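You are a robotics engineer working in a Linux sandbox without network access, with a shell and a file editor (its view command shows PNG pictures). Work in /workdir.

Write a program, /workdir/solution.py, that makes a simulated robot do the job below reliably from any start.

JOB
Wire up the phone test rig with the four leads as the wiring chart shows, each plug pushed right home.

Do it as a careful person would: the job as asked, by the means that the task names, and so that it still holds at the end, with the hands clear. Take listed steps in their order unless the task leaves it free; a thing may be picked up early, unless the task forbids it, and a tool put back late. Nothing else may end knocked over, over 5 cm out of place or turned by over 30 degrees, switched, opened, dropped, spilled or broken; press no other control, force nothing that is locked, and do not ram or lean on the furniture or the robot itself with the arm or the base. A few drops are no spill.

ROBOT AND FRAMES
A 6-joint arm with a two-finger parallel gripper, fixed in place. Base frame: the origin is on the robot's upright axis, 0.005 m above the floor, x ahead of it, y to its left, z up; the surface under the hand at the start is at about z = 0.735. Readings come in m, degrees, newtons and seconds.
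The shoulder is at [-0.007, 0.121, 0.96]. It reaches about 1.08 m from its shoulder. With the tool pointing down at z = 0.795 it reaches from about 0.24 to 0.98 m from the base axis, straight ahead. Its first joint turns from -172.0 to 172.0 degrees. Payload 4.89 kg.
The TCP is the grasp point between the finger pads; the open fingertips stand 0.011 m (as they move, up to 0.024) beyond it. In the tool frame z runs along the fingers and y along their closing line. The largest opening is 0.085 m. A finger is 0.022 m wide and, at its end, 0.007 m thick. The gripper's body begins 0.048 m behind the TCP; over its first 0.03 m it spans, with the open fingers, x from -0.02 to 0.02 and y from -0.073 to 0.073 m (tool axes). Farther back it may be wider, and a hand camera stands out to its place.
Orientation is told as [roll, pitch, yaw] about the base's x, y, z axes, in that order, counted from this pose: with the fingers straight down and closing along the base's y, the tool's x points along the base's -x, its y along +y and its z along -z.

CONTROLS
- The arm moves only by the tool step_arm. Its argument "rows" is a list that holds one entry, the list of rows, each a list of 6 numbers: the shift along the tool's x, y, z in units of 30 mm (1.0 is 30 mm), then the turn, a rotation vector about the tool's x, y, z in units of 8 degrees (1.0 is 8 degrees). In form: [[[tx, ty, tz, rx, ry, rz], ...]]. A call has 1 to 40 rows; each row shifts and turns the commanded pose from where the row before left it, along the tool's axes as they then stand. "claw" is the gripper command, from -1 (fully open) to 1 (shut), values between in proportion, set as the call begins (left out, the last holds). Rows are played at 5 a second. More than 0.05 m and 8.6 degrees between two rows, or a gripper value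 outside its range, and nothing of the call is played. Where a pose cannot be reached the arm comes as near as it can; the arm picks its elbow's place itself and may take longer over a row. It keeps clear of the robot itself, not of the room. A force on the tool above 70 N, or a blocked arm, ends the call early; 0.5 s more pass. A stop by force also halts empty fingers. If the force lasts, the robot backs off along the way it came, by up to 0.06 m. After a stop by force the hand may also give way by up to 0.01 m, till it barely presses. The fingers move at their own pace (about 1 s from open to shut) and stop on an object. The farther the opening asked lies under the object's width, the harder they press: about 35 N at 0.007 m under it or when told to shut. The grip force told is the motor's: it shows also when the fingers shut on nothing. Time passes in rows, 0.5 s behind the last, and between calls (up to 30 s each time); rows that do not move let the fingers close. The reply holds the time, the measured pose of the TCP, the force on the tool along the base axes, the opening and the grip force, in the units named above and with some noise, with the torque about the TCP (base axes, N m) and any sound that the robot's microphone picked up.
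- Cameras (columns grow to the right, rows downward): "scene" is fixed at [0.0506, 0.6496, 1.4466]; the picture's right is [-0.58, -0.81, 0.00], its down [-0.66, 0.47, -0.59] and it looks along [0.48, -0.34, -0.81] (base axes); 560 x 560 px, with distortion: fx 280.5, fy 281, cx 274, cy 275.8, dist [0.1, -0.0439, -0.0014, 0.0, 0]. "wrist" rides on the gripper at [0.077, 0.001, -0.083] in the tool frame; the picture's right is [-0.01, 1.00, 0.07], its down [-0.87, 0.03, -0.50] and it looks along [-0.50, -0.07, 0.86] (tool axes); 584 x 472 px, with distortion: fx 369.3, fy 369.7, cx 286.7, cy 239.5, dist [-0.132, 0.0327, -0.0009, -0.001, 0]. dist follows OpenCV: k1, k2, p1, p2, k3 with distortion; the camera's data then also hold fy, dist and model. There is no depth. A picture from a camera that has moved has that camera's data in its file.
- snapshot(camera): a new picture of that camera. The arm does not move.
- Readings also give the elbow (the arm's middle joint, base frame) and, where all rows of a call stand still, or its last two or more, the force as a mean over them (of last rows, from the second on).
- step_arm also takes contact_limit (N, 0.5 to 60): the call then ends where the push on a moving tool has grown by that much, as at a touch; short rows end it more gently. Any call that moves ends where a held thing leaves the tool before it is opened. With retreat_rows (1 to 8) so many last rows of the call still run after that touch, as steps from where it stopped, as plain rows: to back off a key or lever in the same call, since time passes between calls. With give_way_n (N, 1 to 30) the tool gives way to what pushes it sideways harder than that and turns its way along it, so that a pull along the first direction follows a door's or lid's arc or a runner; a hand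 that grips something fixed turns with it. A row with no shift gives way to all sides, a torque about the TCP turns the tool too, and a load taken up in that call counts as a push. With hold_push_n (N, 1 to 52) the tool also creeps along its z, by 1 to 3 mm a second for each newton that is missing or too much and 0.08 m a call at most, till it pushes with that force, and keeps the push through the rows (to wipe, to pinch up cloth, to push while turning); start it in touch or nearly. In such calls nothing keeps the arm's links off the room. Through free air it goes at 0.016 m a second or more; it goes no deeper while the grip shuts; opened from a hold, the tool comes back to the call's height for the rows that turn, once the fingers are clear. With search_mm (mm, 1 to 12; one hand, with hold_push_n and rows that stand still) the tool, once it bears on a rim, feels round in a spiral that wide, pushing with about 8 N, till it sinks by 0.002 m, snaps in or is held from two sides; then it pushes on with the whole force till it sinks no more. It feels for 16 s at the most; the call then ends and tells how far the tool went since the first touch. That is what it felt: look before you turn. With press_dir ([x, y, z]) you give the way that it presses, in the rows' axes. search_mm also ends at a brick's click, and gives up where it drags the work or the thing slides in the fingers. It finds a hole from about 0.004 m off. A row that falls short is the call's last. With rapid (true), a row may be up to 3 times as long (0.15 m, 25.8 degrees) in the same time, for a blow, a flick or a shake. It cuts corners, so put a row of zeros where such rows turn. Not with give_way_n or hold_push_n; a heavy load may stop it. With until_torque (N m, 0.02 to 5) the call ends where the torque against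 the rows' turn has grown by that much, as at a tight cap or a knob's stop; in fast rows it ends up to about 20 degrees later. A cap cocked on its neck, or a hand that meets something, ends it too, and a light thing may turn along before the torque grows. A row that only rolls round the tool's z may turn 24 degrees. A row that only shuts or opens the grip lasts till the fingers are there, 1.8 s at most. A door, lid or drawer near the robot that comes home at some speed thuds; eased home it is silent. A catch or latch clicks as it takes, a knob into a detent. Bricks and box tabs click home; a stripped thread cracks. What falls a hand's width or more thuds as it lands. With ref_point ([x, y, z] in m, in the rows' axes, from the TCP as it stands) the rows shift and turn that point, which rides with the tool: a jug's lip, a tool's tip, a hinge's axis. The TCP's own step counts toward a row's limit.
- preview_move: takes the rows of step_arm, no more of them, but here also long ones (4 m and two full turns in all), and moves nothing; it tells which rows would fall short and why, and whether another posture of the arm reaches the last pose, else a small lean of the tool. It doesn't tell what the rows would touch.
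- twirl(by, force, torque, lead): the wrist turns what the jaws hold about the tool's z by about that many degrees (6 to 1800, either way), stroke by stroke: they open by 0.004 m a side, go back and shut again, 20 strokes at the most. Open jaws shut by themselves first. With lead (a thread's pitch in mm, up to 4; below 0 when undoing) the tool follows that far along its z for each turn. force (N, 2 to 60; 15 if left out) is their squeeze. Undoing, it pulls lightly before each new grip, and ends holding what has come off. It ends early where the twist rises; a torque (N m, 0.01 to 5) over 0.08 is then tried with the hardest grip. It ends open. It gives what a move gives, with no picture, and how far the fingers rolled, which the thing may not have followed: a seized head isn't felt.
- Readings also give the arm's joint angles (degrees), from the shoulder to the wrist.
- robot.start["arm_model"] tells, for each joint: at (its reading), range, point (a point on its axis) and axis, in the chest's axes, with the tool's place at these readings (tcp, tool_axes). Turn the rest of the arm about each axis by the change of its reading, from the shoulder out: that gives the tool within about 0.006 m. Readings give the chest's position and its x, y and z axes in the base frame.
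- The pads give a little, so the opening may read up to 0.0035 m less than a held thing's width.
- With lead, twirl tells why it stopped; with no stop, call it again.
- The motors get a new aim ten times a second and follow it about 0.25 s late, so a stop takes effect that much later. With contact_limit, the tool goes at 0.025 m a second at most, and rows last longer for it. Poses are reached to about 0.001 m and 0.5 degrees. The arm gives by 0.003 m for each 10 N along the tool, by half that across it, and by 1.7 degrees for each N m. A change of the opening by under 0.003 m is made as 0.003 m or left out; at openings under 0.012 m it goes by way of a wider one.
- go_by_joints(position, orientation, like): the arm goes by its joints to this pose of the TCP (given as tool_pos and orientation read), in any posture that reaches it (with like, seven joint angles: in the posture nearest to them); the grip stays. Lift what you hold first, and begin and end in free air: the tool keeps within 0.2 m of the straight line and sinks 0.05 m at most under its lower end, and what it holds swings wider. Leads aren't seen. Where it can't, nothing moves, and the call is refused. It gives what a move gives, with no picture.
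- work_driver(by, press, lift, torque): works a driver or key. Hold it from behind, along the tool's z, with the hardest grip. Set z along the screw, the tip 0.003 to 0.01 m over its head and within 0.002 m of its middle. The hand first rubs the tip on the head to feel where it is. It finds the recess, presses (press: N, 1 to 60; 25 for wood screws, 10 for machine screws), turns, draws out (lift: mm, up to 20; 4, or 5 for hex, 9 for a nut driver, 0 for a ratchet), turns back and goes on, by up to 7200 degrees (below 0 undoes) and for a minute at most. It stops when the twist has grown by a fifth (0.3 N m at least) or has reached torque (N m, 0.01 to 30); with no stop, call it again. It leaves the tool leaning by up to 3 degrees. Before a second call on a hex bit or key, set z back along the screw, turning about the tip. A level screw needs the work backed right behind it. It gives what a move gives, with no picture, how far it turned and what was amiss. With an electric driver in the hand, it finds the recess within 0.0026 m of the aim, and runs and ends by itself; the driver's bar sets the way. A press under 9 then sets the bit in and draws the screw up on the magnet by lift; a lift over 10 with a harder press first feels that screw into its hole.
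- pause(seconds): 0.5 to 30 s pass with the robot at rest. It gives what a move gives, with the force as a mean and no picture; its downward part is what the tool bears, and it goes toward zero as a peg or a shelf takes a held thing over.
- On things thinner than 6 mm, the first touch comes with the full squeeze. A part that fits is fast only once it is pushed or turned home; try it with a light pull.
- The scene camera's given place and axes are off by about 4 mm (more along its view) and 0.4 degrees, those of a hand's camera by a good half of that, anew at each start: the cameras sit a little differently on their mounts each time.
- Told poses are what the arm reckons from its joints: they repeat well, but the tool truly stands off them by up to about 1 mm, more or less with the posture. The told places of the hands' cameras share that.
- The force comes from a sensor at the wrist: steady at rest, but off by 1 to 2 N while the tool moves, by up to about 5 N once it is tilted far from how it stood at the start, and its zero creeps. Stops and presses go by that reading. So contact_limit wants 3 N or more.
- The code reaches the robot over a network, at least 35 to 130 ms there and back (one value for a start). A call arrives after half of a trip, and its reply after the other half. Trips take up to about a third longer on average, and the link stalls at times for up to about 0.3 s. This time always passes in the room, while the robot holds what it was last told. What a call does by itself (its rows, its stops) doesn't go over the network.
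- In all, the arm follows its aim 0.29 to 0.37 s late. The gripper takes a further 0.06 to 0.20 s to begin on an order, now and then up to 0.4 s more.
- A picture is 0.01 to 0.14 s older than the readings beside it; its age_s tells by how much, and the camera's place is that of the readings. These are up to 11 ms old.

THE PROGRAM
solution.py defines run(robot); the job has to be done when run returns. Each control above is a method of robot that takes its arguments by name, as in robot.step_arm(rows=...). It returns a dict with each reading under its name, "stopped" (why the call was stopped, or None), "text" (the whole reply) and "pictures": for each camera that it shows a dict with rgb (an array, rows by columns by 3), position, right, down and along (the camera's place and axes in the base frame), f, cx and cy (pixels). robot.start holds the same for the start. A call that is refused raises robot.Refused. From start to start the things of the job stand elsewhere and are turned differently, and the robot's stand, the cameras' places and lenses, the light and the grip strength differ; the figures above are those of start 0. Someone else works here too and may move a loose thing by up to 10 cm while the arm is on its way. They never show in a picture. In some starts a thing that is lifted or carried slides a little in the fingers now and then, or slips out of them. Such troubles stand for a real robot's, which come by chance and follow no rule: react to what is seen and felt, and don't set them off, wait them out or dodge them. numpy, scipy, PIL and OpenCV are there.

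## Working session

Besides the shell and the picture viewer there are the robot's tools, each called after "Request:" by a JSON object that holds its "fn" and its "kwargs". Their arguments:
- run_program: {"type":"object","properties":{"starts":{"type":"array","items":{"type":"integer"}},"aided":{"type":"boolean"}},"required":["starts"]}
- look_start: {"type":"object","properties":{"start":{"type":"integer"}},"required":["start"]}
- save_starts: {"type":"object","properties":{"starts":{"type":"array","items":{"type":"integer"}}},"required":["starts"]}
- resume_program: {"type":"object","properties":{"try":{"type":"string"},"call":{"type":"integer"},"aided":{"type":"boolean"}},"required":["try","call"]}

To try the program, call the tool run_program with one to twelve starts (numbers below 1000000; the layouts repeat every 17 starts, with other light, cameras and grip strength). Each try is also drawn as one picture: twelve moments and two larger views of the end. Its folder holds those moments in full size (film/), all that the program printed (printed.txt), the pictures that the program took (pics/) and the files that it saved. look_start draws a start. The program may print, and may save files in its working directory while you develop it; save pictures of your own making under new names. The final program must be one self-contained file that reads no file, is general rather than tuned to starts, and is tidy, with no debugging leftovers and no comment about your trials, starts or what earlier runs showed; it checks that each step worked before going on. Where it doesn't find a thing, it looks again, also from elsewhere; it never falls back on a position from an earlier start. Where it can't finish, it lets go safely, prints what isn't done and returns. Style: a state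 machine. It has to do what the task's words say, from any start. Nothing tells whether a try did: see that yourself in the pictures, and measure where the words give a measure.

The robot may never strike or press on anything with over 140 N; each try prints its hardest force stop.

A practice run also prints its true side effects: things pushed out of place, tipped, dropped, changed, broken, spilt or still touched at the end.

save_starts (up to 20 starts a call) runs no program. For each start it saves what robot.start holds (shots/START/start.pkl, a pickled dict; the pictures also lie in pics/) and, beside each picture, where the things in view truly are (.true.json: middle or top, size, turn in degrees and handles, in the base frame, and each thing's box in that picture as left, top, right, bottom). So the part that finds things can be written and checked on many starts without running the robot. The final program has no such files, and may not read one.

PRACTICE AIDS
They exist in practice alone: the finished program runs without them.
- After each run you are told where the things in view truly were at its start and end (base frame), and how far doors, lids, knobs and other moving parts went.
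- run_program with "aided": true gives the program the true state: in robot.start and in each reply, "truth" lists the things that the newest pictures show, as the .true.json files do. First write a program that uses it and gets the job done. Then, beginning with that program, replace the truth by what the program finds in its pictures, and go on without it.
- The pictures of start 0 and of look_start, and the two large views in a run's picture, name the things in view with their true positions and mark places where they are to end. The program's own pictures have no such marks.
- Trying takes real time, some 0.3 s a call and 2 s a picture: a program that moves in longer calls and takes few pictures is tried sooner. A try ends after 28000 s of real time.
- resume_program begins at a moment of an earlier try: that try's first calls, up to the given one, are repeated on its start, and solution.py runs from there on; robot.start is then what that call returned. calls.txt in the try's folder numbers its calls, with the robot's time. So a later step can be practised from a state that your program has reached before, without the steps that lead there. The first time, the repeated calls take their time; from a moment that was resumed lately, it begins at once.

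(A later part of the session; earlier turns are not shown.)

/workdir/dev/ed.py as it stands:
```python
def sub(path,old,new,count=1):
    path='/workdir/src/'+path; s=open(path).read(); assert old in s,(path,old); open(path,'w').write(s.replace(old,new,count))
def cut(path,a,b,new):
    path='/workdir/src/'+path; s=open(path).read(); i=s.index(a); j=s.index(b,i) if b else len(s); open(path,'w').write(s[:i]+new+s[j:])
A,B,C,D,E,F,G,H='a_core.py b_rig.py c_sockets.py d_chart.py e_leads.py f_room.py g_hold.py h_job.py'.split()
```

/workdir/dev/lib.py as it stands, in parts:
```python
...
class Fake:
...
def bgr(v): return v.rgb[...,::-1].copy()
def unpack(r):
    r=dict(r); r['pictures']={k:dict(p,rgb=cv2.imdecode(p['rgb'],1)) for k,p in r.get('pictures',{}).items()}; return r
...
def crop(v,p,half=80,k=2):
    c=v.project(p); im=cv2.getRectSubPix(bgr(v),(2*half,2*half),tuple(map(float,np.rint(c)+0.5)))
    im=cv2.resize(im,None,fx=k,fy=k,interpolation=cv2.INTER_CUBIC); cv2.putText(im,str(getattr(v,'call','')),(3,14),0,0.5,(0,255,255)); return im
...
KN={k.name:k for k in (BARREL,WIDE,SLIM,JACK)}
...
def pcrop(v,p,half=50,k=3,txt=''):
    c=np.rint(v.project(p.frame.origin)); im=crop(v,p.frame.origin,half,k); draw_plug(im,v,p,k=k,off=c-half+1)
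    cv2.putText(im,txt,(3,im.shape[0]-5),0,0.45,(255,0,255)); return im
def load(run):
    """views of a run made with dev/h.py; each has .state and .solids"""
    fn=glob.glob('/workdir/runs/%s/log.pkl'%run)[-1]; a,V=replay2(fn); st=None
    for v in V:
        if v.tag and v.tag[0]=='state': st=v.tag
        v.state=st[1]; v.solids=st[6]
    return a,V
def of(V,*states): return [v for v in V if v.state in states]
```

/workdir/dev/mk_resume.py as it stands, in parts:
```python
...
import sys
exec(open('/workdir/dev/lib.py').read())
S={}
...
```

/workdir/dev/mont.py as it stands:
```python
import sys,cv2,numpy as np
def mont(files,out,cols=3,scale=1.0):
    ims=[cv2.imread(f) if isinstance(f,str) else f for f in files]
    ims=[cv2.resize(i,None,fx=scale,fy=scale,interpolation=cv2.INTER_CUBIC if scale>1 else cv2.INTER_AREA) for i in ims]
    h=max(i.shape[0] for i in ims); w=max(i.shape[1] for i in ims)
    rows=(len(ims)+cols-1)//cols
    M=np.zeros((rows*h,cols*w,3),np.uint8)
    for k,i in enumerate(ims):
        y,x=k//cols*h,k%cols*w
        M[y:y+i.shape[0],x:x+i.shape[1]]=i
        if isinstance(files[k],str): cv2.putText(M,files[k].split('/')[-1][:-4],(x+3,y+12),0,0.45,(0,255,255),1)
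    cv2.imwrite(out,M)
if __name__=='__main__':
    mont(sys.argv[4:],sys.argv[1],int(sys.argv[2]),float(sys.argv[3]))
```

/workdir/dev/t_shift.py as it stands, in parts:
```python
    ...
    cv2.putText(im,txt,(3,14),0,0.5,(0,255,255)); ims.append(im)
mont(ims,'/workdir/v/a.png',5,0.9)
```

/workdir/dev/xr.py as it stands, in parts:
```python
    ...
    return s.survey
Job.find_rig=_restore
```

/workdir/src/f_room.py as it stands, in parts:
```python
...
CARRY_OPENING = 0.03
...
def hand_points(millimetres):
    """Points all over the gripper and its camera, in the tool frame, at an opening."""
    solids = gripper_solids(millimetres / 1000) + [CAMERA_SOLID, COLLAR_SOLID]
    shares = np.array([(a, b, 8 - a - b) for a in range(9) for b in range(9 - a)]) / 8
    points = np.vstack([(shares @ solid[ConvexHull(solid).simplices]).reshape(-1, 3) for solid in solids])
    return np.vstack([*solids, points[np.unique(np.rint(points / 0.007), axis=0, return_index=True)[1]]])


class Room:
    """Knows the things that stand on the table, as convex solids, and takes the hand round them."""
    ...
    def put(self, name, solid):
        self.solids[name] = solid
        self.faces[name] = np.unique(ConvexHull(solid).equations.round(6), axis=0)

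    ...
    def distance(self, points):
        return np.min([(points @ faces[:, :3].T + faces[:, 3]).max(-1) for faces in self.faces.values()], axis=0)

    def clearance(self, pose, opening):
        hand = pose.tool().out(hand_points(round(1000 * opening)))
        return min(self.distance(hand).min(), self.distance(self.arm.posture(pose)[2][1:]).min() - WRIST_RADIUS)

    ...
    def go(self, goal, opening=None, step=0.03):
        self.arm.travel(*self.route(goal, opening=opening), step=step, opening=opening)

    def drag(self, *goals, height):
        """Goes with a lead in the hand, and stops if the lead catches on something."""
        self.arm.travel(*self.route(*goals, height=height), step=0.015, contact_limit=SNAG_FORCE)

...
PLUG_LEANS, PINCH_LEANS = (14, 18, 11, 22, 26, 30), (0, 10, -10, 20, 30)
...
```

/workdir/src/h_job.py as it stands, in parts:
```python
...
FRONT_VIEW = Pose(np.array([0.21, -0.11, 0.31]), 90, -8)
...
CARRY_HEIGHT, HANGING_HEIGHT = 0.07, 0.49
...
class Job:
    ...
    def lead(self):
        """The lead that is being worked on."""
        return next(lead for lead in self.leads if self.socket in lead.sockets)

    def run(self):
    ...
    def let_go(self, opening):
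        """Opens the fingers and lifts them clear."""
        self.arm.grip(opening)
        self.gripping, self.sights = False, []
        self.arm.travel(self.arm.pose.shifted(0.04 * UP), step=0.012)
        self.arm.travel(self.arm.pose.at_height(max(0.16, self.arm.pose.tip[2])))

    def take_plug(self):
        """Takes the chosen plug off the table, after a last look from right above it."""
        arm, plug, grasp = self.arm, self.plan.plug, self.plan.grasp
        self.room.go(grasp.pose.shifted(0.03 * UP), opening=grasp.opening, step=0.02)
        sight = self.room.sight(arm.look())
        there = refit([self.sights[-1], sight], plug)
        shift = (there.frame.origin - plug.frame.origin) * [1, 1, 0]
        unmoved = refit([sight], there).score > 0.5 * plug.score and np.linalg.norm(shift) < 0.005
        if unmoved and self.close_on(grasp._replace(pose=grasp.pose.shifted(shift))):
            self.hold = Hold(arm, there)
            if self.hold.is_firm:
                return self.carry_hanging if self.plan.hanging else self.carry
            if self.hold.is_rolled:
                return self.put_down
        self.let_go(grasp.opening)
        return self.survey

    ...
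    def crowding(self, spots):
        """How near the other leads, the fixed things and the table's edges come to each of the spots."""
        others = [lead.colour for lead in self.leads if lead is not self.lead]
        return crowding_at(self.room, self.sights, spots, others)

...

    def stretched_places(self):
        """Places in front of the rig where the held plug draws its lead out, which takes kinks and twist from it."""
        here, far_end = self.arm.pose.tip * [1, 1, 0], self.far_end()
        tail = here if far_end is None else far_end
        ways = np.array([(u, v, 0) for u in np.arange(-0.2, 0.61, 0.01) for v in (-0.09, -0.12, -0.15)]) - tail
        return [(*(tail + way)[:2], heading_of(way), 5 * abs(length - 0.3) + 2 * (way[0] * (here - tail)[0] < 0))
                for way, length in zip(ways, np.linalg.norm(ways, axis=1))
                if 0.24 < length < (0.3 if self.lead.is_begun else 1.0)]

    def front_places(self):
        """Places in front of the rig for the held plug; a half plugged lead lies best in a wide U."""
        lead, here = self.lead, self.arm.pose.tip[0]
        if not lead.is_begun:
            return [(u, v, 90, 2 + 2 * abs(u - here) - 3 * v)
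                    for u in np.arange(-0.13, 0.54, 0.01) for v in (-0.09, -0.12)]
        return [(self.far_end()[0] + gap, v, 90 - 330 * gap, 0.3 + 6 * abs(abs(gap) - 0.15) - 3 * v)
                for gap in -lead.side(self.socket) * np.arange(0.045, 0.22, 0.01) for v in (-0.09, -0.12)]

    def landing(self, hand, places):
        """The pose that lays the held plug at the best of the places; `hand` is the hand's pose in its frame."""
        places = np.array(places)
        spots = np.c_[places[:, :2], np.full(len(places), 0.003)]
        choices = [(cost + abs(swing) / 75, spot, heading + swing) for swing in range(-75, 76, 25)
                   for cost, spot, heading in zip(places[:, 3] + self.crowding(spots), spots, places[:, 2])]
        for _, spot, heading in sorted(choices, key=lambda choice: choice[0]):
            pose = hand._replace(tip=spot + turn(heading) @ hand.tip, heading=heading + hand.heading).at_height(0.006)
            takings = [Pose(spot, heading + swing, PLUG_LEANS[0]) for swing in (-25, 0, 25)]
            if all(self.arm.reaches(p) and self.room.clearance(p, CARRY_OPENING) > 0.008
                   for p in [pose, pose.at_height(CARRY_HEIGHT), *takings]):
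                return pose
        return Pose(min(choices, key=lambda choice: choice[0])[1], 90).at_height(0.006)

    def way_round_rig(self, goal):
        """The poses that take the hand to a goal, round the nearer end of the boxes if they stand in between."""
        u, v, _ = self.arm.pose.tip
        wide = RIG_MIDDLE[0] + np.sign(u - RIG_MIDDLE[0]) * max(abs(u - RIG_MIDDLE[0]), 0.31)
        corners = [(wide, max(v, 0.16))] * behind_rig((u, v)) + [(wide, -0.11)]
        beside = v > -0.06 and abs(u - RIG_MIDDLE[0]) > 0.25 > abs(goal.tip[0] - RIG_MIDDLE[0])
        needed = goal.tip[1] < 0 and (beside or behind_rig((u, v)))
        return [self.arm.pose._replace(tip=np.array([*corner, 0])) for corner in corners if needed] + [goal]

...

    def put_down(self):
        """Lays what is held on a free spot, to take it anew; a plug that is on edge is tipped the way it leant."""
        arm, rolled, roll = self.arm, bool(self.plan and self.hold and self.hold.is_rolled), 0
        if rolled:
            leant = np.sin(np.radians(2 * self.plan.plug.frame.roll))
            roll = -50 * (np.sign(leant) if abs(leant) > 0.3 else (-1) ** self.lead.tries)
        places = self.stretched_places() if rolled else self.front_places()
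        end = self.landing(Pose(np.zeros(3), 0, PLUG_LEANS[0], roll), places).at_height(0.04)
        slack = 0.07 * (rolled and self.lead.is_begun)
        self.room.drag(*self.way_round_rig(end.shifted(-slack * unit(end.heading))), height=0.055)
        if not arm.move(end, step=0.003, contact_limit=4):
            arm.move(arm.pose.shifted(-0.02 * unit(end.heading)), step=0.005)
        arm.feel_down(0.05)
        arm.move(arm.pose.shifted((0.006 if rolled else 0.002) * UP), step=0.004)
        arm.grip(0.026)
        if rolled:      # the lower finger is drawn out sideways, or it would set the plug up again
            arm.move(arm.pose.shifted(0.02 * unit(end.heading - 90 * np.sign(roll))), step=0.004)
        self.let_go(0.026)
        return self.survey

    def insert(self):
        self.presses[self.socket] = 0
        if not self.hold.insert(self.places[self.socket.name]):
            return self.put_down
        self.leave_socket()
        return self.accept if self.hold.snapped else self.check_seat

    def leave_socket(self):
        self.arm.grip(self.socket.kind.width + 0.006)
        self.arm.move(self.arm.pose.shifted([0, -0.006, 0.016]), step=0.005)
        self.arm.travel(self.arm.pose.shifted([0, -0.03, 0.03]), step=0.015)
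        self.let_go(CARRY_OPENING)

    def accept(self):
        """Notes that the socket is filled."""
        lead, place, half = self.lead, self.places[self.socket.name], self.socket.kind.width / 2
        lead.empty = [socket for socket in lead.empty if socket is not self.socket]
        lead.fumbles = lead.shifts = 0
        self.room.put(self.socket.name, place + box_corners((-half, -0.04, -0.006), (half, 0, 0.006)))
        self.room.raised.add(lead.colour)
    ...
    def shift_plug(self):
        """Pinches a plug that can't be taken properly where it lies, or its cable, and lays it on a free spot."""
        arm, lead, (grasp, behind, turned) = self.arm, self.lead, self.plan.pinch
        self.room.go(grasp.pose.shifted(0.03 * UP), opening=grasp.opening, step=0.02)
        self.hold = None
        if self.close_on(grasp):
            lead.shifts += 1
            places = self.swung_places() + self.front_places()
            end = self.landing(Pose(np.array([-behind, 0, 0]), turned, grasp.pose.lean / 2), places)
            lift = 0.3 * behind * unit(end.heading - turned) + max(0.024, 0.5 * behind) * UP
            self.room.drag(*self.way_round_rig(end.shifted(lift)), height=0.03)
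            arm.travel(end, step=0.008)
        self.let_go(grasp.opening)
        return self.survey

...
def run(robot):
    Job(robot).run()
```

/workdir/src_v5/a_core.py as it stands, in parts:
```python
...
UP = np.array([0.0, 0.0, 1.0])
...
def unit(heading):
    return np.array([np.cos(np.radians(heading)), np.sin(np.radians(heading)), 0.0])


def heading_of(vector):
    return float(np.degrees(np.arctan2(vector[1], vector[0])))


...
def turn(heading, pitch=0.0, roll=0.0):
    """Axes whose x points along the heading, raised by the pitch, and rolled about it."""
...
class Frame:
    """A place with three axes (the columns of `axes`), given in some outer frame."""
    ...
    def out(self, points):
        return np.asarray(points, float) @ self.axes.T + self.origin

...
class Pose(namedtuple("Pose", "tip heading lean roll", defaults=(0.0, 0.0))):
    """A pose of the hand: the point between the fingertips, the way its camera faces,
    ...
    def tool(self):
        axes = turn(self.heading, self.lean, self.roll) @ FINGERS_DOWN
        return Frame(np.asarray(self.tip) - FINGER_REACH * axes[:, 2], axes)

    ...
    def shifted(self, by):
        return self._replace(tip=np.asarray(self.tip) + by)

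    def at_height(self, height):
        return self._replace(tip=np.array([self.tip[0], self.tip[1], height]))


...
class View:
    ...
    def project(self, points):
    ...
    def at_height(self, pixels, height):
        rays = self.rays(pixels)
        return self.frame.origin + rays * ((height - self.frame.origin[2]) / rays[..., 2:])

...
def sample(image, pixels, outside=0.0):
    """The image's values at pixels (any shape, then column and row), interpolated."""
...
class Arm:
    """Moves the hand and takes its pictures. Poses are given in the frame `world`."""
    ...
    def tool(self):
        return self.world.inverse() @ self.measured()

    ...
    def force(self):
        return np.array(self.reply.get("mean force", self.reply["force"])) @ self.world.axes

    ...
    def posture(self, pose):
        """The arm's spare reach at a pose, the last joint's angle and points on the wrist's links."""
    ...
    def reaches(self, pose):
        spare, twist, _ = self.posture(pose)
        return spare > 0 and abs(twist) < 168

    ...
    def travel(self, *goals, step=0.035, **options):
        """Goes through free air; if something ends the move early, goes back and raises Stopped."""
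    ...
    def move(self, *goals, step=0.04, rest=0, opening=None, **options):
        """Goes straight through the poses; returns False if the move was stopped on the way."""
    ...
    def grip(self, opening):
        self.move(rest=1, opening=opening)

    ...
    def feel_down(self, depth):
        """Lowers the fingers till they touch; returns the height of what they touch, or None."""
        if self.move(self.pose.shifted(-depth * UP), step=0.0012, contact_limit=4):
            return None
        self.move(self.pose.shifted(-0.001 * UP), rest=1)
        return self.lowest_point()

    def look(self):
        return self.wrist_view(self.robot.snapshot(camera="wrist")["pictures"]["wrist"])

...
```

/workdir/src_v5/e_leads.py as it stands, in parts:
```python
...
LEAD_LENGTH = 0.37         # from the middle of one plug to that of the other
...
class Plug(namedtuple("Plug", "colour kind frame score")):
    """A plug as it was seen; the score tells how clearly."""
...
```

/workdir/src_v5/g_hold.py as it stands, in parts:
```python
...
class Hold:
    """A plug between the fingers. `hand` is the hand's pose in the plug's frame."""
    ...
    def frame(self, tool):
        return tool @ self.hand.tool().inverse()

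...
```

```bash
cd /workdir; python3 dev/s.py 025_start25 026_start206; cat > dev/fr.py <<'EOF'
# fr.py cols scale RUN... : the front view of each survey (rotated so the rig is at the top)
import sys
exec(open('/workdir/dev/lib.py').read())
ims=[]
for x in sys.argv[3:]:
    run,*r=x.split(':'); lo,hi=map(int,r[0].split('-')) if r else (0,9999)
    a,V=load(run)
    for p,v in zip([None]+V,V):
        if v.state=='survey' and np.linalg.norm(Pose.of(v.tool).tip-FRONT_VIEW.tip)<0.01 and lo<=v.call<=hi:
            g=np.stack(np.meshgrid(np.arange(-0.17,0.6,0.0016),np.arange(0.04,-0.27,-0.0016),[0.004]),-1)[:,:,0]
            im=sample(bgr(v),v.project(g)).astype(np.uint8); cv2.putText(im,'%s %d'%(run[4:],v.call),(3,im.shape[0]-4),0,0.5,(0,255,255)); ims.append(im)
mont(ims,'/workdir/v/a.png',int(sys.argv[1]),float(sys.argv[2]))
EOF
python3 dev/fr.py 3 1 025_start25 026_start206
```

```text
== 025_start25

14 or-w(-64,-168,8)h-167 r92  PUT_DOWN STOPPED put_down stopped in row 15: the force on the tool changed by as much as was asked; RECOVER PUT_DOWN STOPPED put_down stopped in row 15: the force on the tool changed by as much as was asked; RECOVER
42 or-w(-65,-166,9)h-165 r92 P0.033 0
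67 or-w(-71,-107,8)h172 r91 l13  PUT_DOWN STOPPED put_down stopped in row 17: the force on the tool changed by as much as was asked; RECOVER PUT_DOWN STOPPED put_down stopped in row 18: the force on the tool changed by as much as was asked; RECOVER UNPLUG held(-3,-3,16) F1.2 cT T6.2
147 or-w(-63,-91,7)h174 p-13 l1  held(-3,-7,11) F3.6 cT T9.5
seats -0.0
== 026_start206
 [10:CHOOSE>SURVEY] UNPLUG held(-4,-3,18) F1.4 cT T6.5
82 or-w(-7,-144,10)h-106 r91 P0.000 180
108 or-w(-23,-124,9)h-115 r91 P0.000 0
134 or-w(102,-77,11)h101 p-11 r91 l3  PUT_DOWN UNPLUG held(-3,-3,18) F0.9 cT T6.2
216 or-w(138,-195,6)h128  held(-4,-4,21) F5.1 cT T10.4
seats -0.0 0.1
```

View /workdir/v/a.png

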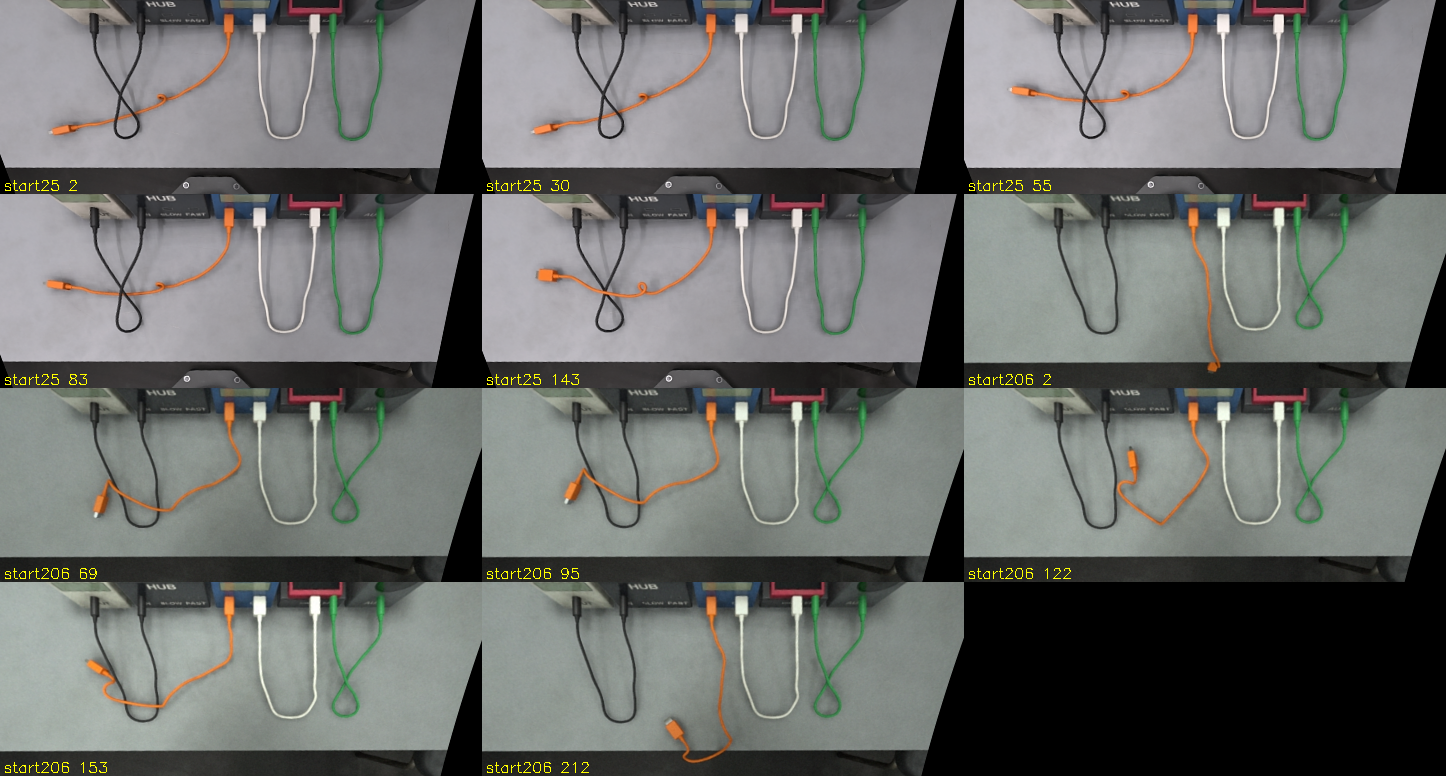

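```bash
cd /workdir
cat > dev/t_calls.py <<'EOF'
# t_calls.py RUN lo hi : pose and force after each call
import sys
exec(open('/workdir/dev/lib.py').read())
log=pickle.load(open('/workdir/runs/%s/log.pkl'%sys.argv[1],'rb')); a=Arm(Fake(unpack(log[0][2]))); c=0
for n,kw,r in log:
    if n=='note' and kw[0]=='state': a.world=Frame(kw[2],kw[3])
    if n in('note','start'): continue
    c+=1
    if int(sys.argv[2])<=c<=int(sys.argv[3]) and n=='step_arm':
        a.reply=r; p=Pose.of(a.tool); print(c,len(kw['rows'][0]),(p.tip*1000).round(1),np.round(p[1:]),'F',a.force.round(1),'gap %.1f'%(a.gap*1000),(r['stopped'] or '')[:50],r.get('heard') or '')
EOF
python3 dev/t_calls.py 025_start25 20 28; python3 dev/t_calls.py 026_start206 140 152
```

```text
20 1 [ -61.1 -167.3    2.2] [-167.   14.    0.] F [-0.4 -0.4 -0.4] gap 29.2  
21 1 [ -61.  -167.1    2.9] [-167.   14.    0.] F [-0.4 -0.3 -0.9] gap 11.2  
22 17 [ -38.4 -112.6   56.1] [-140.   13.   39.] F [-1.6  1.6 -0. ] gap 10.8 stopped in row 15: the force on the tool changed b 
23 14 [ -61.3 -167.3    3.6] [-168.   14.    0.] F [-0.2 -0.1 -0.7] gap 10.8  
24 17 [ -38.5 -113.9   57.2] [-140.   14.   39.] F [-1.8  0.2  0.3] gap 10.8 stopped in row 15: the force on the tool changed b 
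25 14 [ -61.6 -165.9    2.9] [-168.   14.    0.] F [-0.4  0.4 -0.3] gap 10.8  
26 1 [ -61.7 -166.1    3. ] [-168.   14.    0.] F [-0.8  0.1 -0.2] gap 29.6  
27 4 [ -61.6 -166.5   43.5] [-168.   14.    0.] F [-0.5  0.1 -1.1] gap 29.6  
28 4 [ -61.8 -166.7  159.9] [-168.   14.    0.] F [-0.3  0.  -0.8] gap 29.6  
140 1 [102.8 -82.6   1.4] [101.   4.   0.] F [-0.3 -0.9  0.2] gap 30.4  
141 1 [102.8 -82.7   1.5] [101.   4.   0.] F [-0.2 -0.8  0.4] gap 10.8  
142 26 [ -15.6 -124.    40.9] [-158.   14.  -50.] F [0.1 2.4 1.3] gap 11.2  
143 24 [ -79.6 -148.7   40.6] [-158.   14.  -50.] F [0.6 1.8 0.2] gap 11.2  
144 40 [ -79.4 -149.7   11.2] [-158.   14.  -50.] F [-0.5  1.3  1.1] gap 10.8 stopped in row 28: the force on the tool changed b 
145 2 [ -79.5 -149.8   11.2] [-158.   14.  -50.] F [-0.6  1.8  3.4] gap 10.8  
146 2 [ -79.1 -149.4   15.9] [-158.   14.  -50.] F [ 0.3  2.2 -0.5] gap 10.8  
147 1 [ -79.1 -149.4   16.4] [-158.   14.  -50.] F [-0.1  2.4  0.6] gap 26.4  
148 5 [ -71.4 -168.4   16.7] [-158.   14.  -50.] F [-0.4  2.9  0.8] gap 26.4  
149 1 [ -71.5 -168.4   16.8] [-158.   14.  -50.] F [0.  2.8 0.9] gap 26.4  
150 4 [ -71.2 -168.4   56.3] [-158.   14.  -50.] F [-1.1  2.2 -0.5] gap 26.4  
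151 3 [ -71.9 -168.3  159.8] [-158.   14.  -50.] F [ 0.7  1.7 -0.7] gap 26.4  
152 24 [ 210.4 -109.1  310.1] [90. -8. -0.] F [-0.3 -0.9 -0.7] gap 85.2  
```

```bash
cd /workdir && python3 - <<'EOF'
import pickle
log=[x for x in pickle.load(open('runs/025_start25/log.pkl','rb')) if x[0] not in('note','start')]
for c in (22,75): print(log[c-1][2]['text'][:900]); print(log[c-2][2]['joint angles'])
EOF
python3 dev/t_calls.py 025_start25 74 78; grep -h STOPPED runs/02[34]_*/out.txt | cut -c1-90
```

```text
t: 1230.9
tool_pos: [0.2302, 0.4575, 0.8154]
orientation: [38.6, -13.4, 177.7]
force: [-0.1, 2.3, 0.0]
wrist_torque: [-0.17, 0.02, 0.09]
gripper_width: 0.0108
grasp_force: 50.5
joint angles: [58.1, 35.5, 0.0, 92.8, 88.5, 98.7, -121.2]
elbow: [0.1839, 0.213, 1.3059]
joints allow a turn about the tool's z of: [290.0, -50.0]
chest position: [-0.0, 0.0002, 0.9599]
chest axes: [[1.0, 0.0, -0.0002], [0.0, 1.0, -0.0002], [0.0002, 0.0002, 1.0]]
stopped in row 15: the force on the tool changed by as much as was asked; the commanded pose now lies on the row's line, as far along as the tool got
[48.1, 18.4, 0.0, 136.7, 152.2, 76.6, -102.3]
t: 1359.2
tool_pos: [0.2383, 0.4679, 0.8143]
orientation: [37.6, -13.6, 171.7]
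force: [0.1, 1.7, 1.9]
wrist_torque: [-0.05, -0.16, 0.06]
gripper_width: 0.0112
grasp_force: 50.4
joint angles: [56.3, 36.3, 0.0, 91.1, 88.1, 95.3, -118.1]
elbow: [0.1943, 0.213, 1.302]
joints allow a turn about the tool's z of: [290.0, -50.0]
chest position: [-0.0, 0.0, 0.9599]
chest axes: [[1.0, 0.0, -0.0001], [0.0, 1.0, 0.0], [0.0001, 0.0, 1.0]]
stopped in row 17: the force on the tool changed by as much as was asked; the commanded pose now lies on the row's line, as far along as the tool got
[49.4, 23.1, 0.0, 130.9, 156.7, 77.4, -79.5]
74 1 [ -68.1 -106.6    2.6] [172.  13.  -0.] F [-0.8 -0.5  1.8] gap 10.8  
75 20 [-41.3 -99.9  54.7] [-146.   14.   38.] F [-1.1  1.3  1.9] gap 11.2 stopped in row 17: the force on the tool changed b 
76 16 [ -68.4 -107.8    2.7] [171.  13.  -0.] F [-0.6  0.   0.1] gap 10.8  
77 20 [ -38.6 -100.2   56.7] [-144.   13.   40.] F [-1.6  1.4 -0.4] gap 10.8 stopped in row 18: the force on the tool changed b 
78 16 [ -68.6 -107.5    4.9] [172.  13.   0.] F [ 0.5 -2.   5. ] gap 10.8  
   STOPPED carry_hanging out of reach, approached as far as the arm can [ 0.453 -0.118  0.
   STOPPED shift_plug stopped in row 2: the held thing left the tool; the commanded pose i
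   STOPPED shift_plug stopped in row 11: the force on the tool changed by as much as was a
   STOPPED put_down stopped in row 4: the held thing left the tool; the commanded pose is 
```

```bash
cd /workdir && python3 - <<'EOF'
exec(open('/workdir/dev/lib.py').read())
a,V=load('025_start25'); r=Room(a)
for k,s in V[0].solids.items(): r.put(k,s)
for p in (Pose(np.array([-.0384,-.1126,.0561]),-140,13,39),Pose(np.array([-.0413,-.0999,.0547]),-146,14,38)):
    print(r.clearance(p,.011), r.distance(p.tool().out(hand_points(11))).min()); print(a.posture(p)[2].round(3))
log=[x for x in pickle.load(open('runs/025_start25/log.pkl','rb')) if x[0] not in('note','start')]
print(np.array(log[21][1]['rows'][0]).round(2)[[0,3,4,10,16]], {k:v for k,v in log[21][1].items() if k!='rows'}, log[20][2]['t'],log[21][2]['t'])
EOF
```

```text
-0.01565691781238074 -0.01565691781238074
[[-0.081 -0.02   0.174]
 [-0.096  0.013  0.216]
 [-0.11   0.046  0.258]
 [-0.103  0.008  0.29 ]
 [-0.096 -0.03   0.322]
 [-0.03  -0.017  0.322]
 [ 0.036 -0.004  0.322]]
-0.01771101727462257 -0.01771101727462257
[[-0.07  -0.003  0.174]
 [-0.081  0.03   0.216]
 [-0.091  0.064  0.258]
 [-0.085  0.026  0.29 ]
 [-0.079 -0.011  0.322]
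 [-0.013 -0.001  0.322]
 [ 0.053  0.009  0.322]]
[[-0.1   0.   -0.42 -0.    0.   -0.  ]
 [-0.1   0.   -0.42  0.    0.    0.  ]
 [ 0.11 -0.24 -0.03 -0.61  0.01 -0.35]
 [ 0.14 -0.16 -0.09 -0.61  0.16 -0.32]
 [ 0.12 -0.37  0.31 -0.    0.   -0.  ]] {'contact_limit': 10.0} 1224.1 1230.9
```

```bash
cd /workdir && python3 - <<'EOF'
exec(open('dev/ed.py').read())
cut(H,'    def put_down(self):','    def insert(self):','''    def put_down(self):
        """Lays what is held on a free spot, to take it anew."""
        end = self.landing([Pose(np.zeros(3), 0, PLUG_LEANS[0])], self.front_places())
        self.room.drag(*self.way_round_rig(end.at_height(0.03)), height=0.055)
        self.arm.feel_down(0.04)
        self.arm.move(self.arm.pose.shifted(0.002 * UP))
        self.let_go(0.026)
        return self.survey

    def tip_over(self):
        """Lays a plug that stood on edge over the way it leant, after pulling the kinks out of its lead."""
        arm, room = self.arm, self.room
        leant = np.sin(np.radians(2 * self.plan.plug.frame.roll))
        way = -np.sign(leant) if abs(leant) > 0.3 else (-1) ** self.lead.tries
        end = self.landing([Pose(np.zeros(3), 0, PLUG_LEANS[0], way * roll) for roll in (50, -50)],
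                           self.stretched_places())
        if self.lead.is_begun:
            heading = heading_of(end.tip - self.far_end())
            pull = [Pose(self.far_end() + length * unit(heading) + 0.055 * UP, heading, PLUG_LEANS[0])
                    for length in np.arange(0.24, LEAD_LENGTH, 0.01)]
            pull = [pose for pose in pull if arm.reaches(pose) and room.clearance(pose, CARRY_OPENING) > 0.008]
            if pull:
                room.drag(*self.way_round_rig(pull[0]), height=0.055)
                arm.move(*pull, step=0.003, contact_limit=4)
                length = min(np.linalg.norm(arm.pose.at_height(0).tip - self.far_end()) - 0.025,
                             np.linalg.norm(end.tip - self.far_end()))
                arm.travel(arm.pose.shifted(-0.025 * unit(heading)), step=0.008)
                end = self.landing([Pose(np.zeros(3), 0, PLUG_LEANS[0], end.roll)], self.stretched_places(length))
        room.drag(*self.way_round_rig(end.at_height(0.035)), height=0.055)
        arm.feel_down(0.04)
        arm.move(arm.pose.shifted(0.006 * UP), step=0.004)
        arm.grip(0.026)
        # the lower finger is drawn out sideways, or it would set the plug up again
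        arm.move(arm.pose.shifted(0.018 * np.sign(end.roll) * unit(end.heading - 90)), step=0.004, contact_limit=6)
        self.gripping, self.sights = False, []
        room.go(arm.pose.at_height(0.16))
        return self.survey

''')
sub(H,'''            if self.hold.is_rolled:
                return self.put_down
''','''            if self.hold.is_rolled:
                return self.tip_over
''')
cut(H,'    def stretched_places(self):','    def front_places','''    def stretched_places(self, most=0.3):
        """Places in front of the rig where the held plug draws its lead out, which takes the twist from it."""
        here, far_end = self.arm.pose.tip * [1, 1, 0], self.far_end()
        tail = here if far_end is None else far_end
        ways = np.array([(u, v, 0) for u in np.arange(-0.2, 0.61, 0.01) for v in (-0.09, -0.12, -0.15, -0.17)]) - tail
        return [(*(tail + way)[:2], heading_of(way), 5 * abs(length - most) + 3 * (way[0] * (here - tail)[0] < 0))
                for way, length in zip(ways, np.linalg.norm(ways, axis=1))
                if most - 0.15 < length < (most if self.lead.is_begun else 1.0)]

''')
cut(H,'    def landing(self, hand, places):','    def way_round_rig','''    def landing(self, hands, places):
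        """The pose that lays the held plug at the best of the places, with one of these poses of the hand on it."""
        places = np.array(places)
        spots = np.c_[places[:, :2], np.full(len(places), 0.003)]
        choices = sorted(((cost + abs(swing) / 75 + rank, spot, heading + swing, hand)
                          for cost, spot, heading in zip(places[:, 3] + self.crowding(spots), spots, places[:, 2])
                          for swing in range(-75, 76, 25) for rank, hand in enumerate(hands)), key=lambda c: c[0])
        for _, spot, heading, hand in choices:
            pose = hand._replace(tip=spot + turn(heading) @ hand.tip, heading=heading + hand.heading).at_height(0.006)
            takings = [Pose(spot, heading + swing, PLUG_LEANS[0]) for swing in (-25, 0, 25)]
            if all(self.arm.reaches(p) and self.room.clearance(p, CARRY_OPENING) > 0.008 + 0.0003 * abs(p.roll)
                   for p in [pose, pose.at_height(CARRY_HEIGHT), *takings]):
                return pose
        return Pose(np.array([self.socket.u, -0.12, 0.006]), 90)

''')
sub(H,'''self.landing(Pose(np.array([-behind, 0, 0]), turned, grasp.pose.lean / 2), places)''','''self.landing([Pose(np.array([-behind, 0, 0]), turned, grasp.pose.lean / 2)], places)''')
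EOF
cat > dev/t_clear.py <<'EOF'
# least model clearance (boxes + chart) along each call of runs
import sys
exec(open('/workdir/dev/lib.py').read())
from multiprocessing import Pool
def f(run):
    log=pickle.load(open('/workdir/runs/%s/log.pkl'%run,'rb')); a=Arm(Fake(unpack(log[0][2]))); c=0; r0=Room(a); out=[]; st=None
    for n,kw,r in log:
        if n=='note' and kw[0]=='state':
            a.world=Frame(kw[2],kw[3]); st=kw[1]
            if 'chart' in kw[6]: r0.put('chart',kw[6]['chart'])
        if n in('note','start'): continue
        c+=1
        if n=='step_arm':
            T=a.tool; P=[]
            if not r['stopped']:
                for row in kw['rows'][0]:
                    T=T@Frame(np.array(row[:3])*.03,Rotation.from_rotvec(np.array(row[3:])*8,degrees=True).as_matrix()); P.append(T)
            a.reply=r; P=P[1::2]*(len(P)>3)+[a.tool]
            if st not in('find_rig',):
                m=min(r0.clearance(Pose.of(T),a.gap) for T in P)
                if m<0.001: out.append('%d %s %.0f'%(c,st,m*1000))
    return run+' '+', '.join(out)
for r in Pool(2).map(f,sys.argv[1:]): print(r[:400])
EOF
python3 dev/t_clear.py $(ls runs | grep -E '^024_')
```

```text
024_start200 
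024_start201 
024_start202 
024_start203 
024_start204 172 insert -0, 173 insert -2, 174 insert -2, 175 insert -1, 176 insert -1, 219 insert 1, 220 insert -0, 221 insert 0, 222 insert 0
024_start205 247 insert 1, 249 insert 1
024_start206 
024_start207 165 insert 1, 166 insert -1, 167 insert -2, 168 insert -1, 169 insert -1, 380 insert 0, 381 insert -1, 382 insert -0, 383 insert -0
024_start208 409 insert 1, 410 insert 1, 411 insert 1
024_start25 
024_start29 
024_start31 
```

```bash
cd /workdir && python3 dev/t_calls.py 024_start204 155 180; sed -n '/^1[45][0-9] .*CARRY/,/ACCEPT/p' runs/024_start204/out.txt | cut -c1-260; python3 dev/s.py 024_start204 024_start205 024_start207 024_start208 024_start202 | cut -c1-230
```

```text
155 1 [418.4 -36.2  38. ] [90.  7. -0.] F [ 0.3 -0.3 -0.3] gap 10.1  
156 3 [418.4 -36.1  38. ] [90.  7. -0.] F [ 0.3 -0.2 -0.3] gap 10.1  
157 5 [418.5 -33.   38.2] [90.  7. -0.] F [ 0.4 -0.3 -0.1] gap 10.1  
158 4 [418.6 -31.5  38. ] [90.  7. -0.] F [ 0.2 -0.  -0.2] gap 10.1  
159 4 [418.  -30.6  38. ] [90.  7.  0.] F [ 0.4  0.1 -0.2] gap 10.1  
160 4 [417.8 -28.6  38. ] [90.  7. -0.] F [ 0.2 -0.4 -0.1] gap 10.1  
161 4 [417.9 -27.5  37.1] [90.  7. -0.] F [-1.  -3.3 -1.2] gap 10.1  
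162 4 [417.8 -25.7  36.7] [90.  7.  0.] F [-1.  -2.6 -2.7] gap 10.1  
163 4 [417.8 -24.9  36.5] [90.  7.  0.] F [-0.9 -3.  -3.4] gap 10.1  
164 4 [417.5 -23.5  36.5] [90.  7.  0.] F [-0.4 -4.8 -0.7] gap 10.1  
165 4 [417.4 -22.5  36.5] [90.  7.  0.] F [-0.2 -4.5 -0.2] gap 10.1  
166 4 [417.6 -21.3  36.4] [90.  7.  0.] F [-0.2 -6.7  0.3] gap 10.1  
167 4 [417.6 -20.6  36.6] [90.  7.  0.] F [-1.  -9.7  1. ] gap 10.1  
168 4 [417.6 -20.6  36.6] [90.  7.  0.] F [ -0.9 -11.   -0.6] gap 10.1  
169 4 [417.5 -19.5  36.4] [90.  7.  0.] F [ -0.4 -13.7  -0.1] gap 10.1  
170 4 [417.4 -18.4  36.1] [90.  7.  0.] F [ -0.2 -14.9  -0.6] gap 10.1  
171 4 [417.4 -17.2  36. ] [90.  6.  0.] F [ -0.4 -13.5  -0.5] gap 10.1  
172 4 [417.3 -14.6  35.9] [90.  7.  0.] F [  0.8 -13.3  -1. ] gap 10.1  snap
173 4 [417.4 -14.4  35.8] [90.  7.  0.] F [ -0.3 -17.2  -0. ] gap 10.1  
174 4 [417.5 -13.7  35.4] [90.  7.  0.] F [  0.6 -17.9  -1. ] gap 10.1  
175 4 [417.5 -13.7  35.5] [90.  6.  0.] F [ 1.5 -2.3 -4.5] gap 10.1  
176 1 [417.5 -13.6  35.6] [90.  6.  0.] F [ 0.3 -0.3 -0.1] gap 15.6  
177 4 [415.9 -19.   52.6] [90.  6.  0.] F [ 0.3  0.3 -0.2] gap 15.6  
178 3 [416.4 -49.3  82.6] [90.  6.  0.] F [ 0.2  0.5 -0.1] gap 15.6  
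179 1 [416.3 -49.2  82.8] [90.  6.  0.] F [0.2 0.5 0.1] gap 30.4  
180 4 [416.1 -49.2 122.7] [90.  6.  0.] F [ 0.4 -0.3 -0.7] gap 30.4  
142 t291 CARRY_HANGING
147 t329 CARRY
   held [-5.6 -0.  -1.7] lean 6.8 ag 0.83 
150 t334 INSERT
   push jack True off [-0.3 -3. ] d 18.9 | -3.6:0 -3.6:0 -3.5:0 -0.4:0 1.1:0 2.0:-0 4.0:0 5.2:3 6.9:3 7.7:3 9.2:5 10.1:4 11.3:7 12.0:10 12.1:11 13.1:14 14.2:15 15.4:14 18.0:13* 18.2:17 19.0:18 18.9:2
181 t379 ACCEPT
== 024_start204

43 or-w(-118,60,6)h68 H held(-3,-3,12) T8.6
88 or-s(275,-106,5)h28  held(-3,-1,15) T6.5
135 gr-j(561,145,5)h63 H held(-6,-2,7) T18.9[-0.3 -3. ]
187 gr-j(292,-161,4)h128  held(-3,-1,13) T19.0[-0.2 -3.1]
241 wh-w(543,68,6)h80  held(-3,-3,13) T9.0
282 wh-s(474,-93,5)h45  held(-4,-2,16 a0.67) T6.7
323 bl-b(-192,-6,6)h128 s0.68 g2.2 P0.073 0
348 bl-b(-117,-91,6)h78 s0.63 g2.2 P0.073 0
373 bl-b(-115,-93,6)h78 s0.59 g2.6 P0.088 0
398 bl-b(-102,-85,6)h65 s0.60 g2.3 P0.078 0
417 bl-b(-125,-95,6)h112 s0.72  held(-3,-3,15) T10.2
458 bl-b(-115,-102,6)h155  held(-3,-3,13) T10.9
seats 0.3 0.5 0.6 0.5 0.4 0.1 -0.9 -0.9
== 024_start205

43 or-s(7,-56,4)h76  held(-4,-1,15) F2.5 cT T7.0
92 or-w(10,-125,5)h161  held(-3,-2,14) F4.5 cT T9.3
151 wh-w(536,77,5)h128  held(-4,-3,6) F0.0 cF held(-4,-3,5) F0.4 cF held(-4,-3,6) F-0.3[-0.3 -1.7] cF held(-4,-3,5) F0.6[-0.2  2. ] cT T9.7[-0.3  2.2]
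263 wh-s(524,-84,5)h27 g2.8 P0.093 0
280 wh-s(341,-96,5)h44  held(-4,-2,9) F0.1 cF held(-3,-2,9) F-0.1 cF held(-4,-1,8 a0.69) F0.8[-0.3 -1.3] cF held(-4,-2,8) F2.4[-0.1  2.3] cT T6.5[-0.3  2.3]
385 bl-b(-136,171,6)h89  held(-3,-2,12) F6.0 cT T9.2
435 bl-b(-110,-111,6)h155  held(-3,-2,12) F5.6 cT T9.9
487 gr-j(544,-7,5)h69 P0.038 0
508 gr-j(411,-91,5)h89  held(-3,-2,15) F10.6 cT T15.3
563 gr-j(440,-102,5)h6  held(-3,-1,14) F9.6 cT T14.7
seats -0.1 0.9 0.4 0.2 0.8 0.7 -0.7 -1.1
== 024_start207

43 or-w(-165,81,5)h92 H held(-4,-2,14) T9.8[ 0.1 -1.1]
88 or-s(257,-112,4)h45  held(-3,-1,14) T6.9
135 bl-b(-195,8,6)h107 s0.65  held(-3,-2,12) T14.8
180 bl-b(-106,-145,6)h151 s0.73  held(-2,-3,12) T10.0
223 wh-s(620,87,4)h110 H held(-4,-1,11) T6.5
267 wh-w(225,-26,5)h77 g2.3 P0.078 0
284 wh-w(259,-67,6)h82  held(-3,-3,15) T8.7
330 gr-j(473,-46,4)h154 P0.038 0
347 gr-j(432,-115,5)h89  held(-3,-1,12) T19.4[-0.1 -2.7]
394 gr-j(456,-117,5)h43  held(-2,-2,13) T16.1
seats -0.5 0.4 -0.3 -0.1 -0.4 0.2 -1.0 -1.2
== 024_start208

43 or-s(68,232,4)h104 H held(-3,-1,12) T6.3
87 or-w(112,-180,5)h83  held(-4,-2,16) T8.7
137 gr-j(516,-92,5)h144  held(-5,-2,11) T15.3
181 gr-j(495,-102,5)h55  held(-3,-2,13) T13.7
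231 bl-b(-161,-18,6)h118 s0.74 g3.7  held(-3,-2,12) T10.0
272 bl-b(-105,-128,6)h156  held(-3,-2,13) F5.8 cT T10.0
326 wh-s(610,158,4)h71 H felt6.2 [334:TAKE_PLUG>SURVEY]
342 wh-s(611,158,4)h71 P0.033 0
367 wh-w(521,-70,5)h41 s0.74 P0.033 0
384 wh-w(451,-90,6)h90  held(-2,-2,7) T7.9
424 wh-s(451,-129,4)h43  held(-3,-1,12 a0.65) T6.2
seats -0.1 0.4 0.6 0.2 0.3 0.3 -0.2 -0.6
== 024_start202

43 wh-w(567,4,6)h152  held(-3,-3,14) T7.3
84 wh-s(460,-88,4)h27  held(-3,-2,9 a0.68) F0.6[-0.1  1.7] cF held(-4,-1,8 a0.68) T6.8[-0.4  1.5]
148 bl-b(-163,114,6)h94 s0.73  held(-3,-2,12) F4.5 cT T9.7
200 bl-b(-136,-90,6)h165  held(-3,-3,13) F3.9[-0.7  1.1] cT T9.4
257 or-w(-77,160,5)h132 l-10 P0.000 0
280 or-s(-121,119,4)h57  held(-4,-1,14) T6.5
320 or-w(115,-200,5)h94  held(-3,-2,14) F7.1 cT T9.5
374 gr-j(493,152,5)h58 l10 g2.3 P0.038 180
391 gr-j(468,-37,5)h52  held(-3,-2,12) F9.0 cT T14.5
447 gr-j(492,-94,5)h63  held(-3,-2,13) F10.1 cT T13.4 CHECK_SEAT F8.2 CHECK_SEAT CHECK_SEAT
seats -0.3 0.4 0.1 -0.1 2.1 2.0 0.7 -0.3 0.5 0.1 0.0 0.6 1.1 0.9 -0.3 0.5 -0.1 0.1 0.6 0.6 -0.7 -0.2
```

```bash
cd /workdir && cat dev/t_held.py; cat > dev/t_wh.py <<'EOF'
# in-hand pictures of white plugs with the fit: t_wh.py RUN...
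import sys,re
exec(open('/workdir/dev/lib.py').read())
def cases(run,col='white'):
    a,V=load(run); out=[]
    for l in open('/workdir/runs/%s/out.txt'%run):
        m=re.match(r'\s+plan \S+ (\w+) (\w+) .* p(\S+) r\S+ s\S+ lean (\S+)',l)
        if m: g=m.groups()
        m=re.match(r'\s+gap \S+ grip \S+ carry\S* \[\s*(\S+)\s+\S+\s+(\S+?)\s*\]',l)
        if m: tip=np.array([float(m.group(1)),0,float(m.group(2))])/1000
        m=re.match(r'(\d+) t\d+ INSERT',l)
        if m and g[0]==col: out.append((a,[v for v in V if v.call<=int(m.group(1))][-1],g[0],KN[g[1]],Pose(tip,0,float(g[3])-float(g[2]))))
    return out
def held(a,v,col,kind,hand):
    h=Hold.__new__(Hold); h.arm=a; h.colour=col; h.kind=kind; h.hand=hand; a.look=lambda:v; ag=h.look(); return h,ag
if __name__=='__main__':
    ims=[]
    for run in sys.argv[1:]:
        for c in cases(run):
            h,ag=held(*c); v=c[1]; p=Plug(h.colour,h.kind,h.frame(v.tool),0)
            ims+=[crop(v,p.frame.origin,65,3),pcrop(v,p,65,3,'%s %.0f>%.0f a%.2f'%(run[4:],c[4].lean,h.hand.lean,ag))]
    mont(ims,'/workdir/v/a.png',4,1)
EOF
python3 dev/t_wh.py 024_start205 024_start208
```

```text
import sys
exec(open('/workdir/dev/lib.py').read())
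import re
ims=[]
for run in sys.argv[2:]:
    a,V=load(run); txt=open('/workdir/runs/%s/out.txt'%run).read()
    for v in of(V,'carry'):
        T=[t for t in v.truth if 'plug' in t['name']]
        if not T: continue
        t=min(T,key=lambda t:np.linalg.norm(a.world.into(t['centre'])-Pose.of(v.tool).tip))
        col,kn=t['name'].split()[:2]; k=KN[kn]
        if not re.search(sys.argv[1],t['name']): continue
        f=Frame(a.world.into(t['centre']),turn(90,t['tilt']-90)); f=f@Frame([-(k.pin_length-.01)/2,0,0],np.eye(3))
        h=Hold.__new__(Hold); h.arm=a; h.colour=col; h.kind=k; h.hand=Hold.squared(f,v.tool); a.look=lambda:v
        t0=h.hand; ag=h.look()
        s='%s %.1f %.1f %.1f a%.2f'%(run[4:],*((h.hand.tip-t0.tip)*1000)[[0,2]],h.hand.lean-t0.lean,ag); print(col,kn,s)
        ims.append(pcrop(v,Plug(col,k,h.frame(v.tool),0),50,4,s))
mont(ims[:8],'/workdir/v/a.png',4,1)
```

View /workdir/v/a.png

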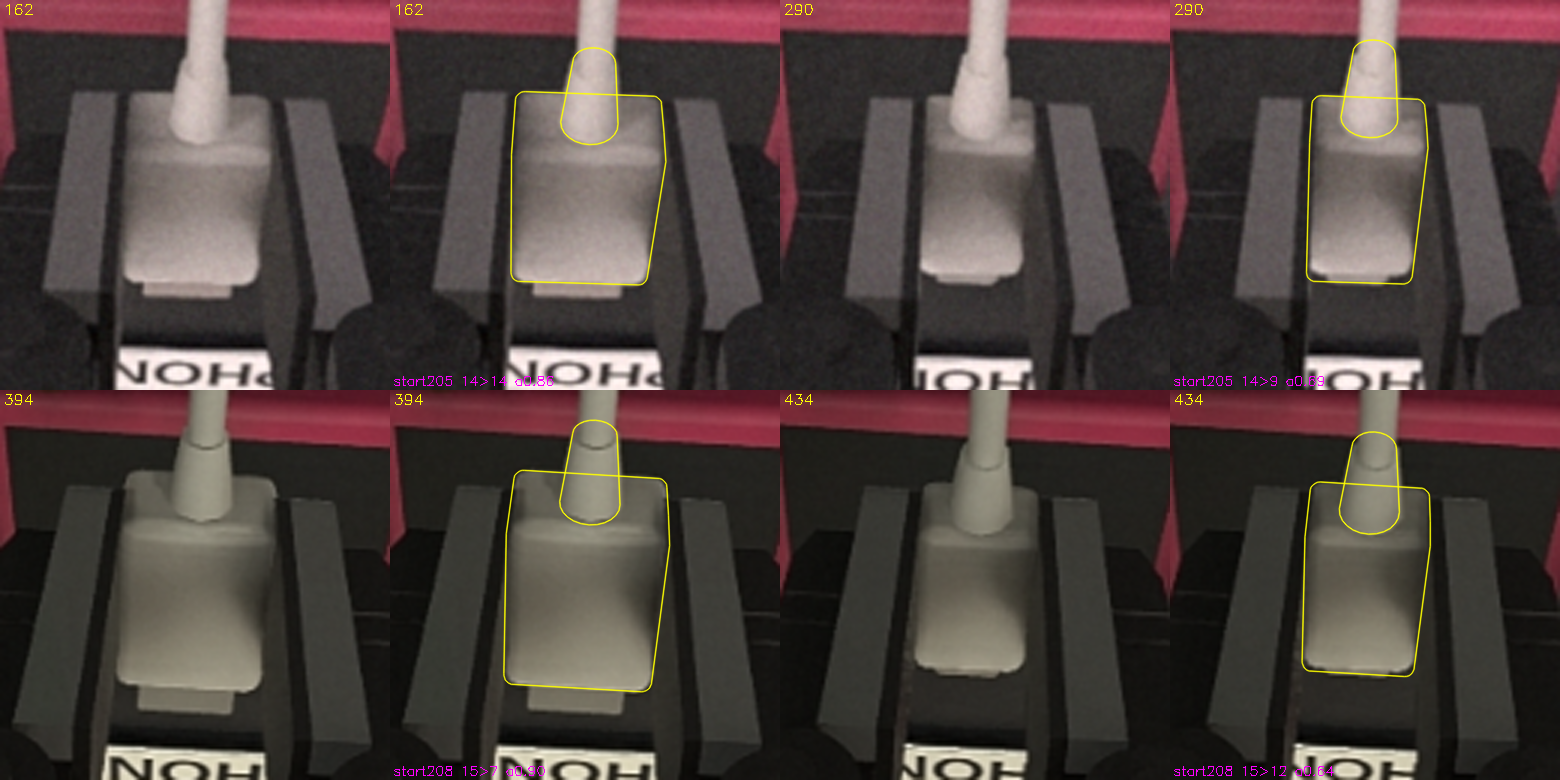

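```bash
cd /workdir && sed -n 1,32p src/c_sockets.py; grep -n "plug_shapes\|plug_outline\|fit_plug" src/*.py dev/lib.py
```

```text
# ---------------------------------------------------------------- plugs and sockets

Kind = namedtuple("Kind", "name round width thickness pin_length pin_width pin_thickness")
BARREL = Kind("barrel", True, 0.012, 0.012, 0.010, 0.0055, 0.0055)
WIDE = Kind("wide", False, 0.018, 0.011, 0.009, 0.012, 0.0045)
SLIM = Kind("slim", False, 0.014, 0.009, 0.0065, 0.0083, 0.0026)
JACK = Kind("jack", True, 0.010, 0.010, 0.014, 0.0035, 0.0035)
BODY_HALF = 0.013          # a plug's frame lies in the middle of its body, x towards the pin
SLEEVE_LENGTH = 0.010

Socket = namedtuple("Socket", "name u kind face_brightness")
SOCKETS = {socket.name: socket for socket in (
    Socket("SUPPLY OUT", 0.0, BARREL, 1.0), Socket("HUB IN", 0.069, BARREL, 0.1),
    Socket("HUB SLOW", 0.107, WIDE, 0.1), Socket("HUB FAST", 0.145, WIDE, 0.1),
    Socket("METER IN", 0.197, SLIM, 0.55), Socket("METER OUT", 0.241, WIDE, 0.55),
    Socket("PHONE CHARGE", 0.322, SLIM, 0.55), Socket("PHONE EAR", 0.349, JACK, 0.55),
    Socket("SPEAKER AUX", 0.418, JACK, 0.55))}


def peak_of(scores):
    """The row and column of a score map's top, between the cells, and its height."""
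    row, column = np.unravel_index(np.argmax(scores[1:-1, 1:-1]), np.subtract(scores.shape, 2))
    near = scores[row:row + 3, column:column + 3]
    shifts = [np.clip((a - c) / min(2 * (a - 2 * b + c), -1e-9), -1, 1) for a, b, c in (near[:, 1], near[1])]
    return row + 1 + shifts[0], column + 1 + shifts[1], near[1, 1]


def spot_socket(view, socket, expected, search):
    """The pixel of a socket's middle (a dark hole in a bright rim), or None."""
    cell = 0.00025
    half = np.array([socket.kind.pin_width, socket.kind.pin_thickness]) / 2 + 0.0007

src/e_leads.py:112:def plug_shapes(kind):
src/e_leads.py:140:def plug_outline(view, frame, kind):
src/e_leads.py:146:    body, sleeve = plug_shapes(kind)
src/e_leads.py:169:def fit_plug(views, masks, colour, kind, guess, spread, start=np.zeros(6)):
src/e_leads.py:187:            points, normals = plug_outline(view, frame, kind)
src/e_leads.py:233:    return fit_plug([sight.view for sight in sights], [sight.open for sight in sights], plug.colour, plug.kind,
src/g_hold.py:62:        fits = [fit_plug([view], [between], self.colour, self.kind, expected, spread, np.array([x, 0, x, 0, pitch, 0]))
src/h_job.py:484:            fits = [fit_plug([view], [shown], self.lead.colour, socket.kind, home, SEATED_SPREAD,
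dev/lib.py:60:    for sh in plug_shapes(p.kind):
```

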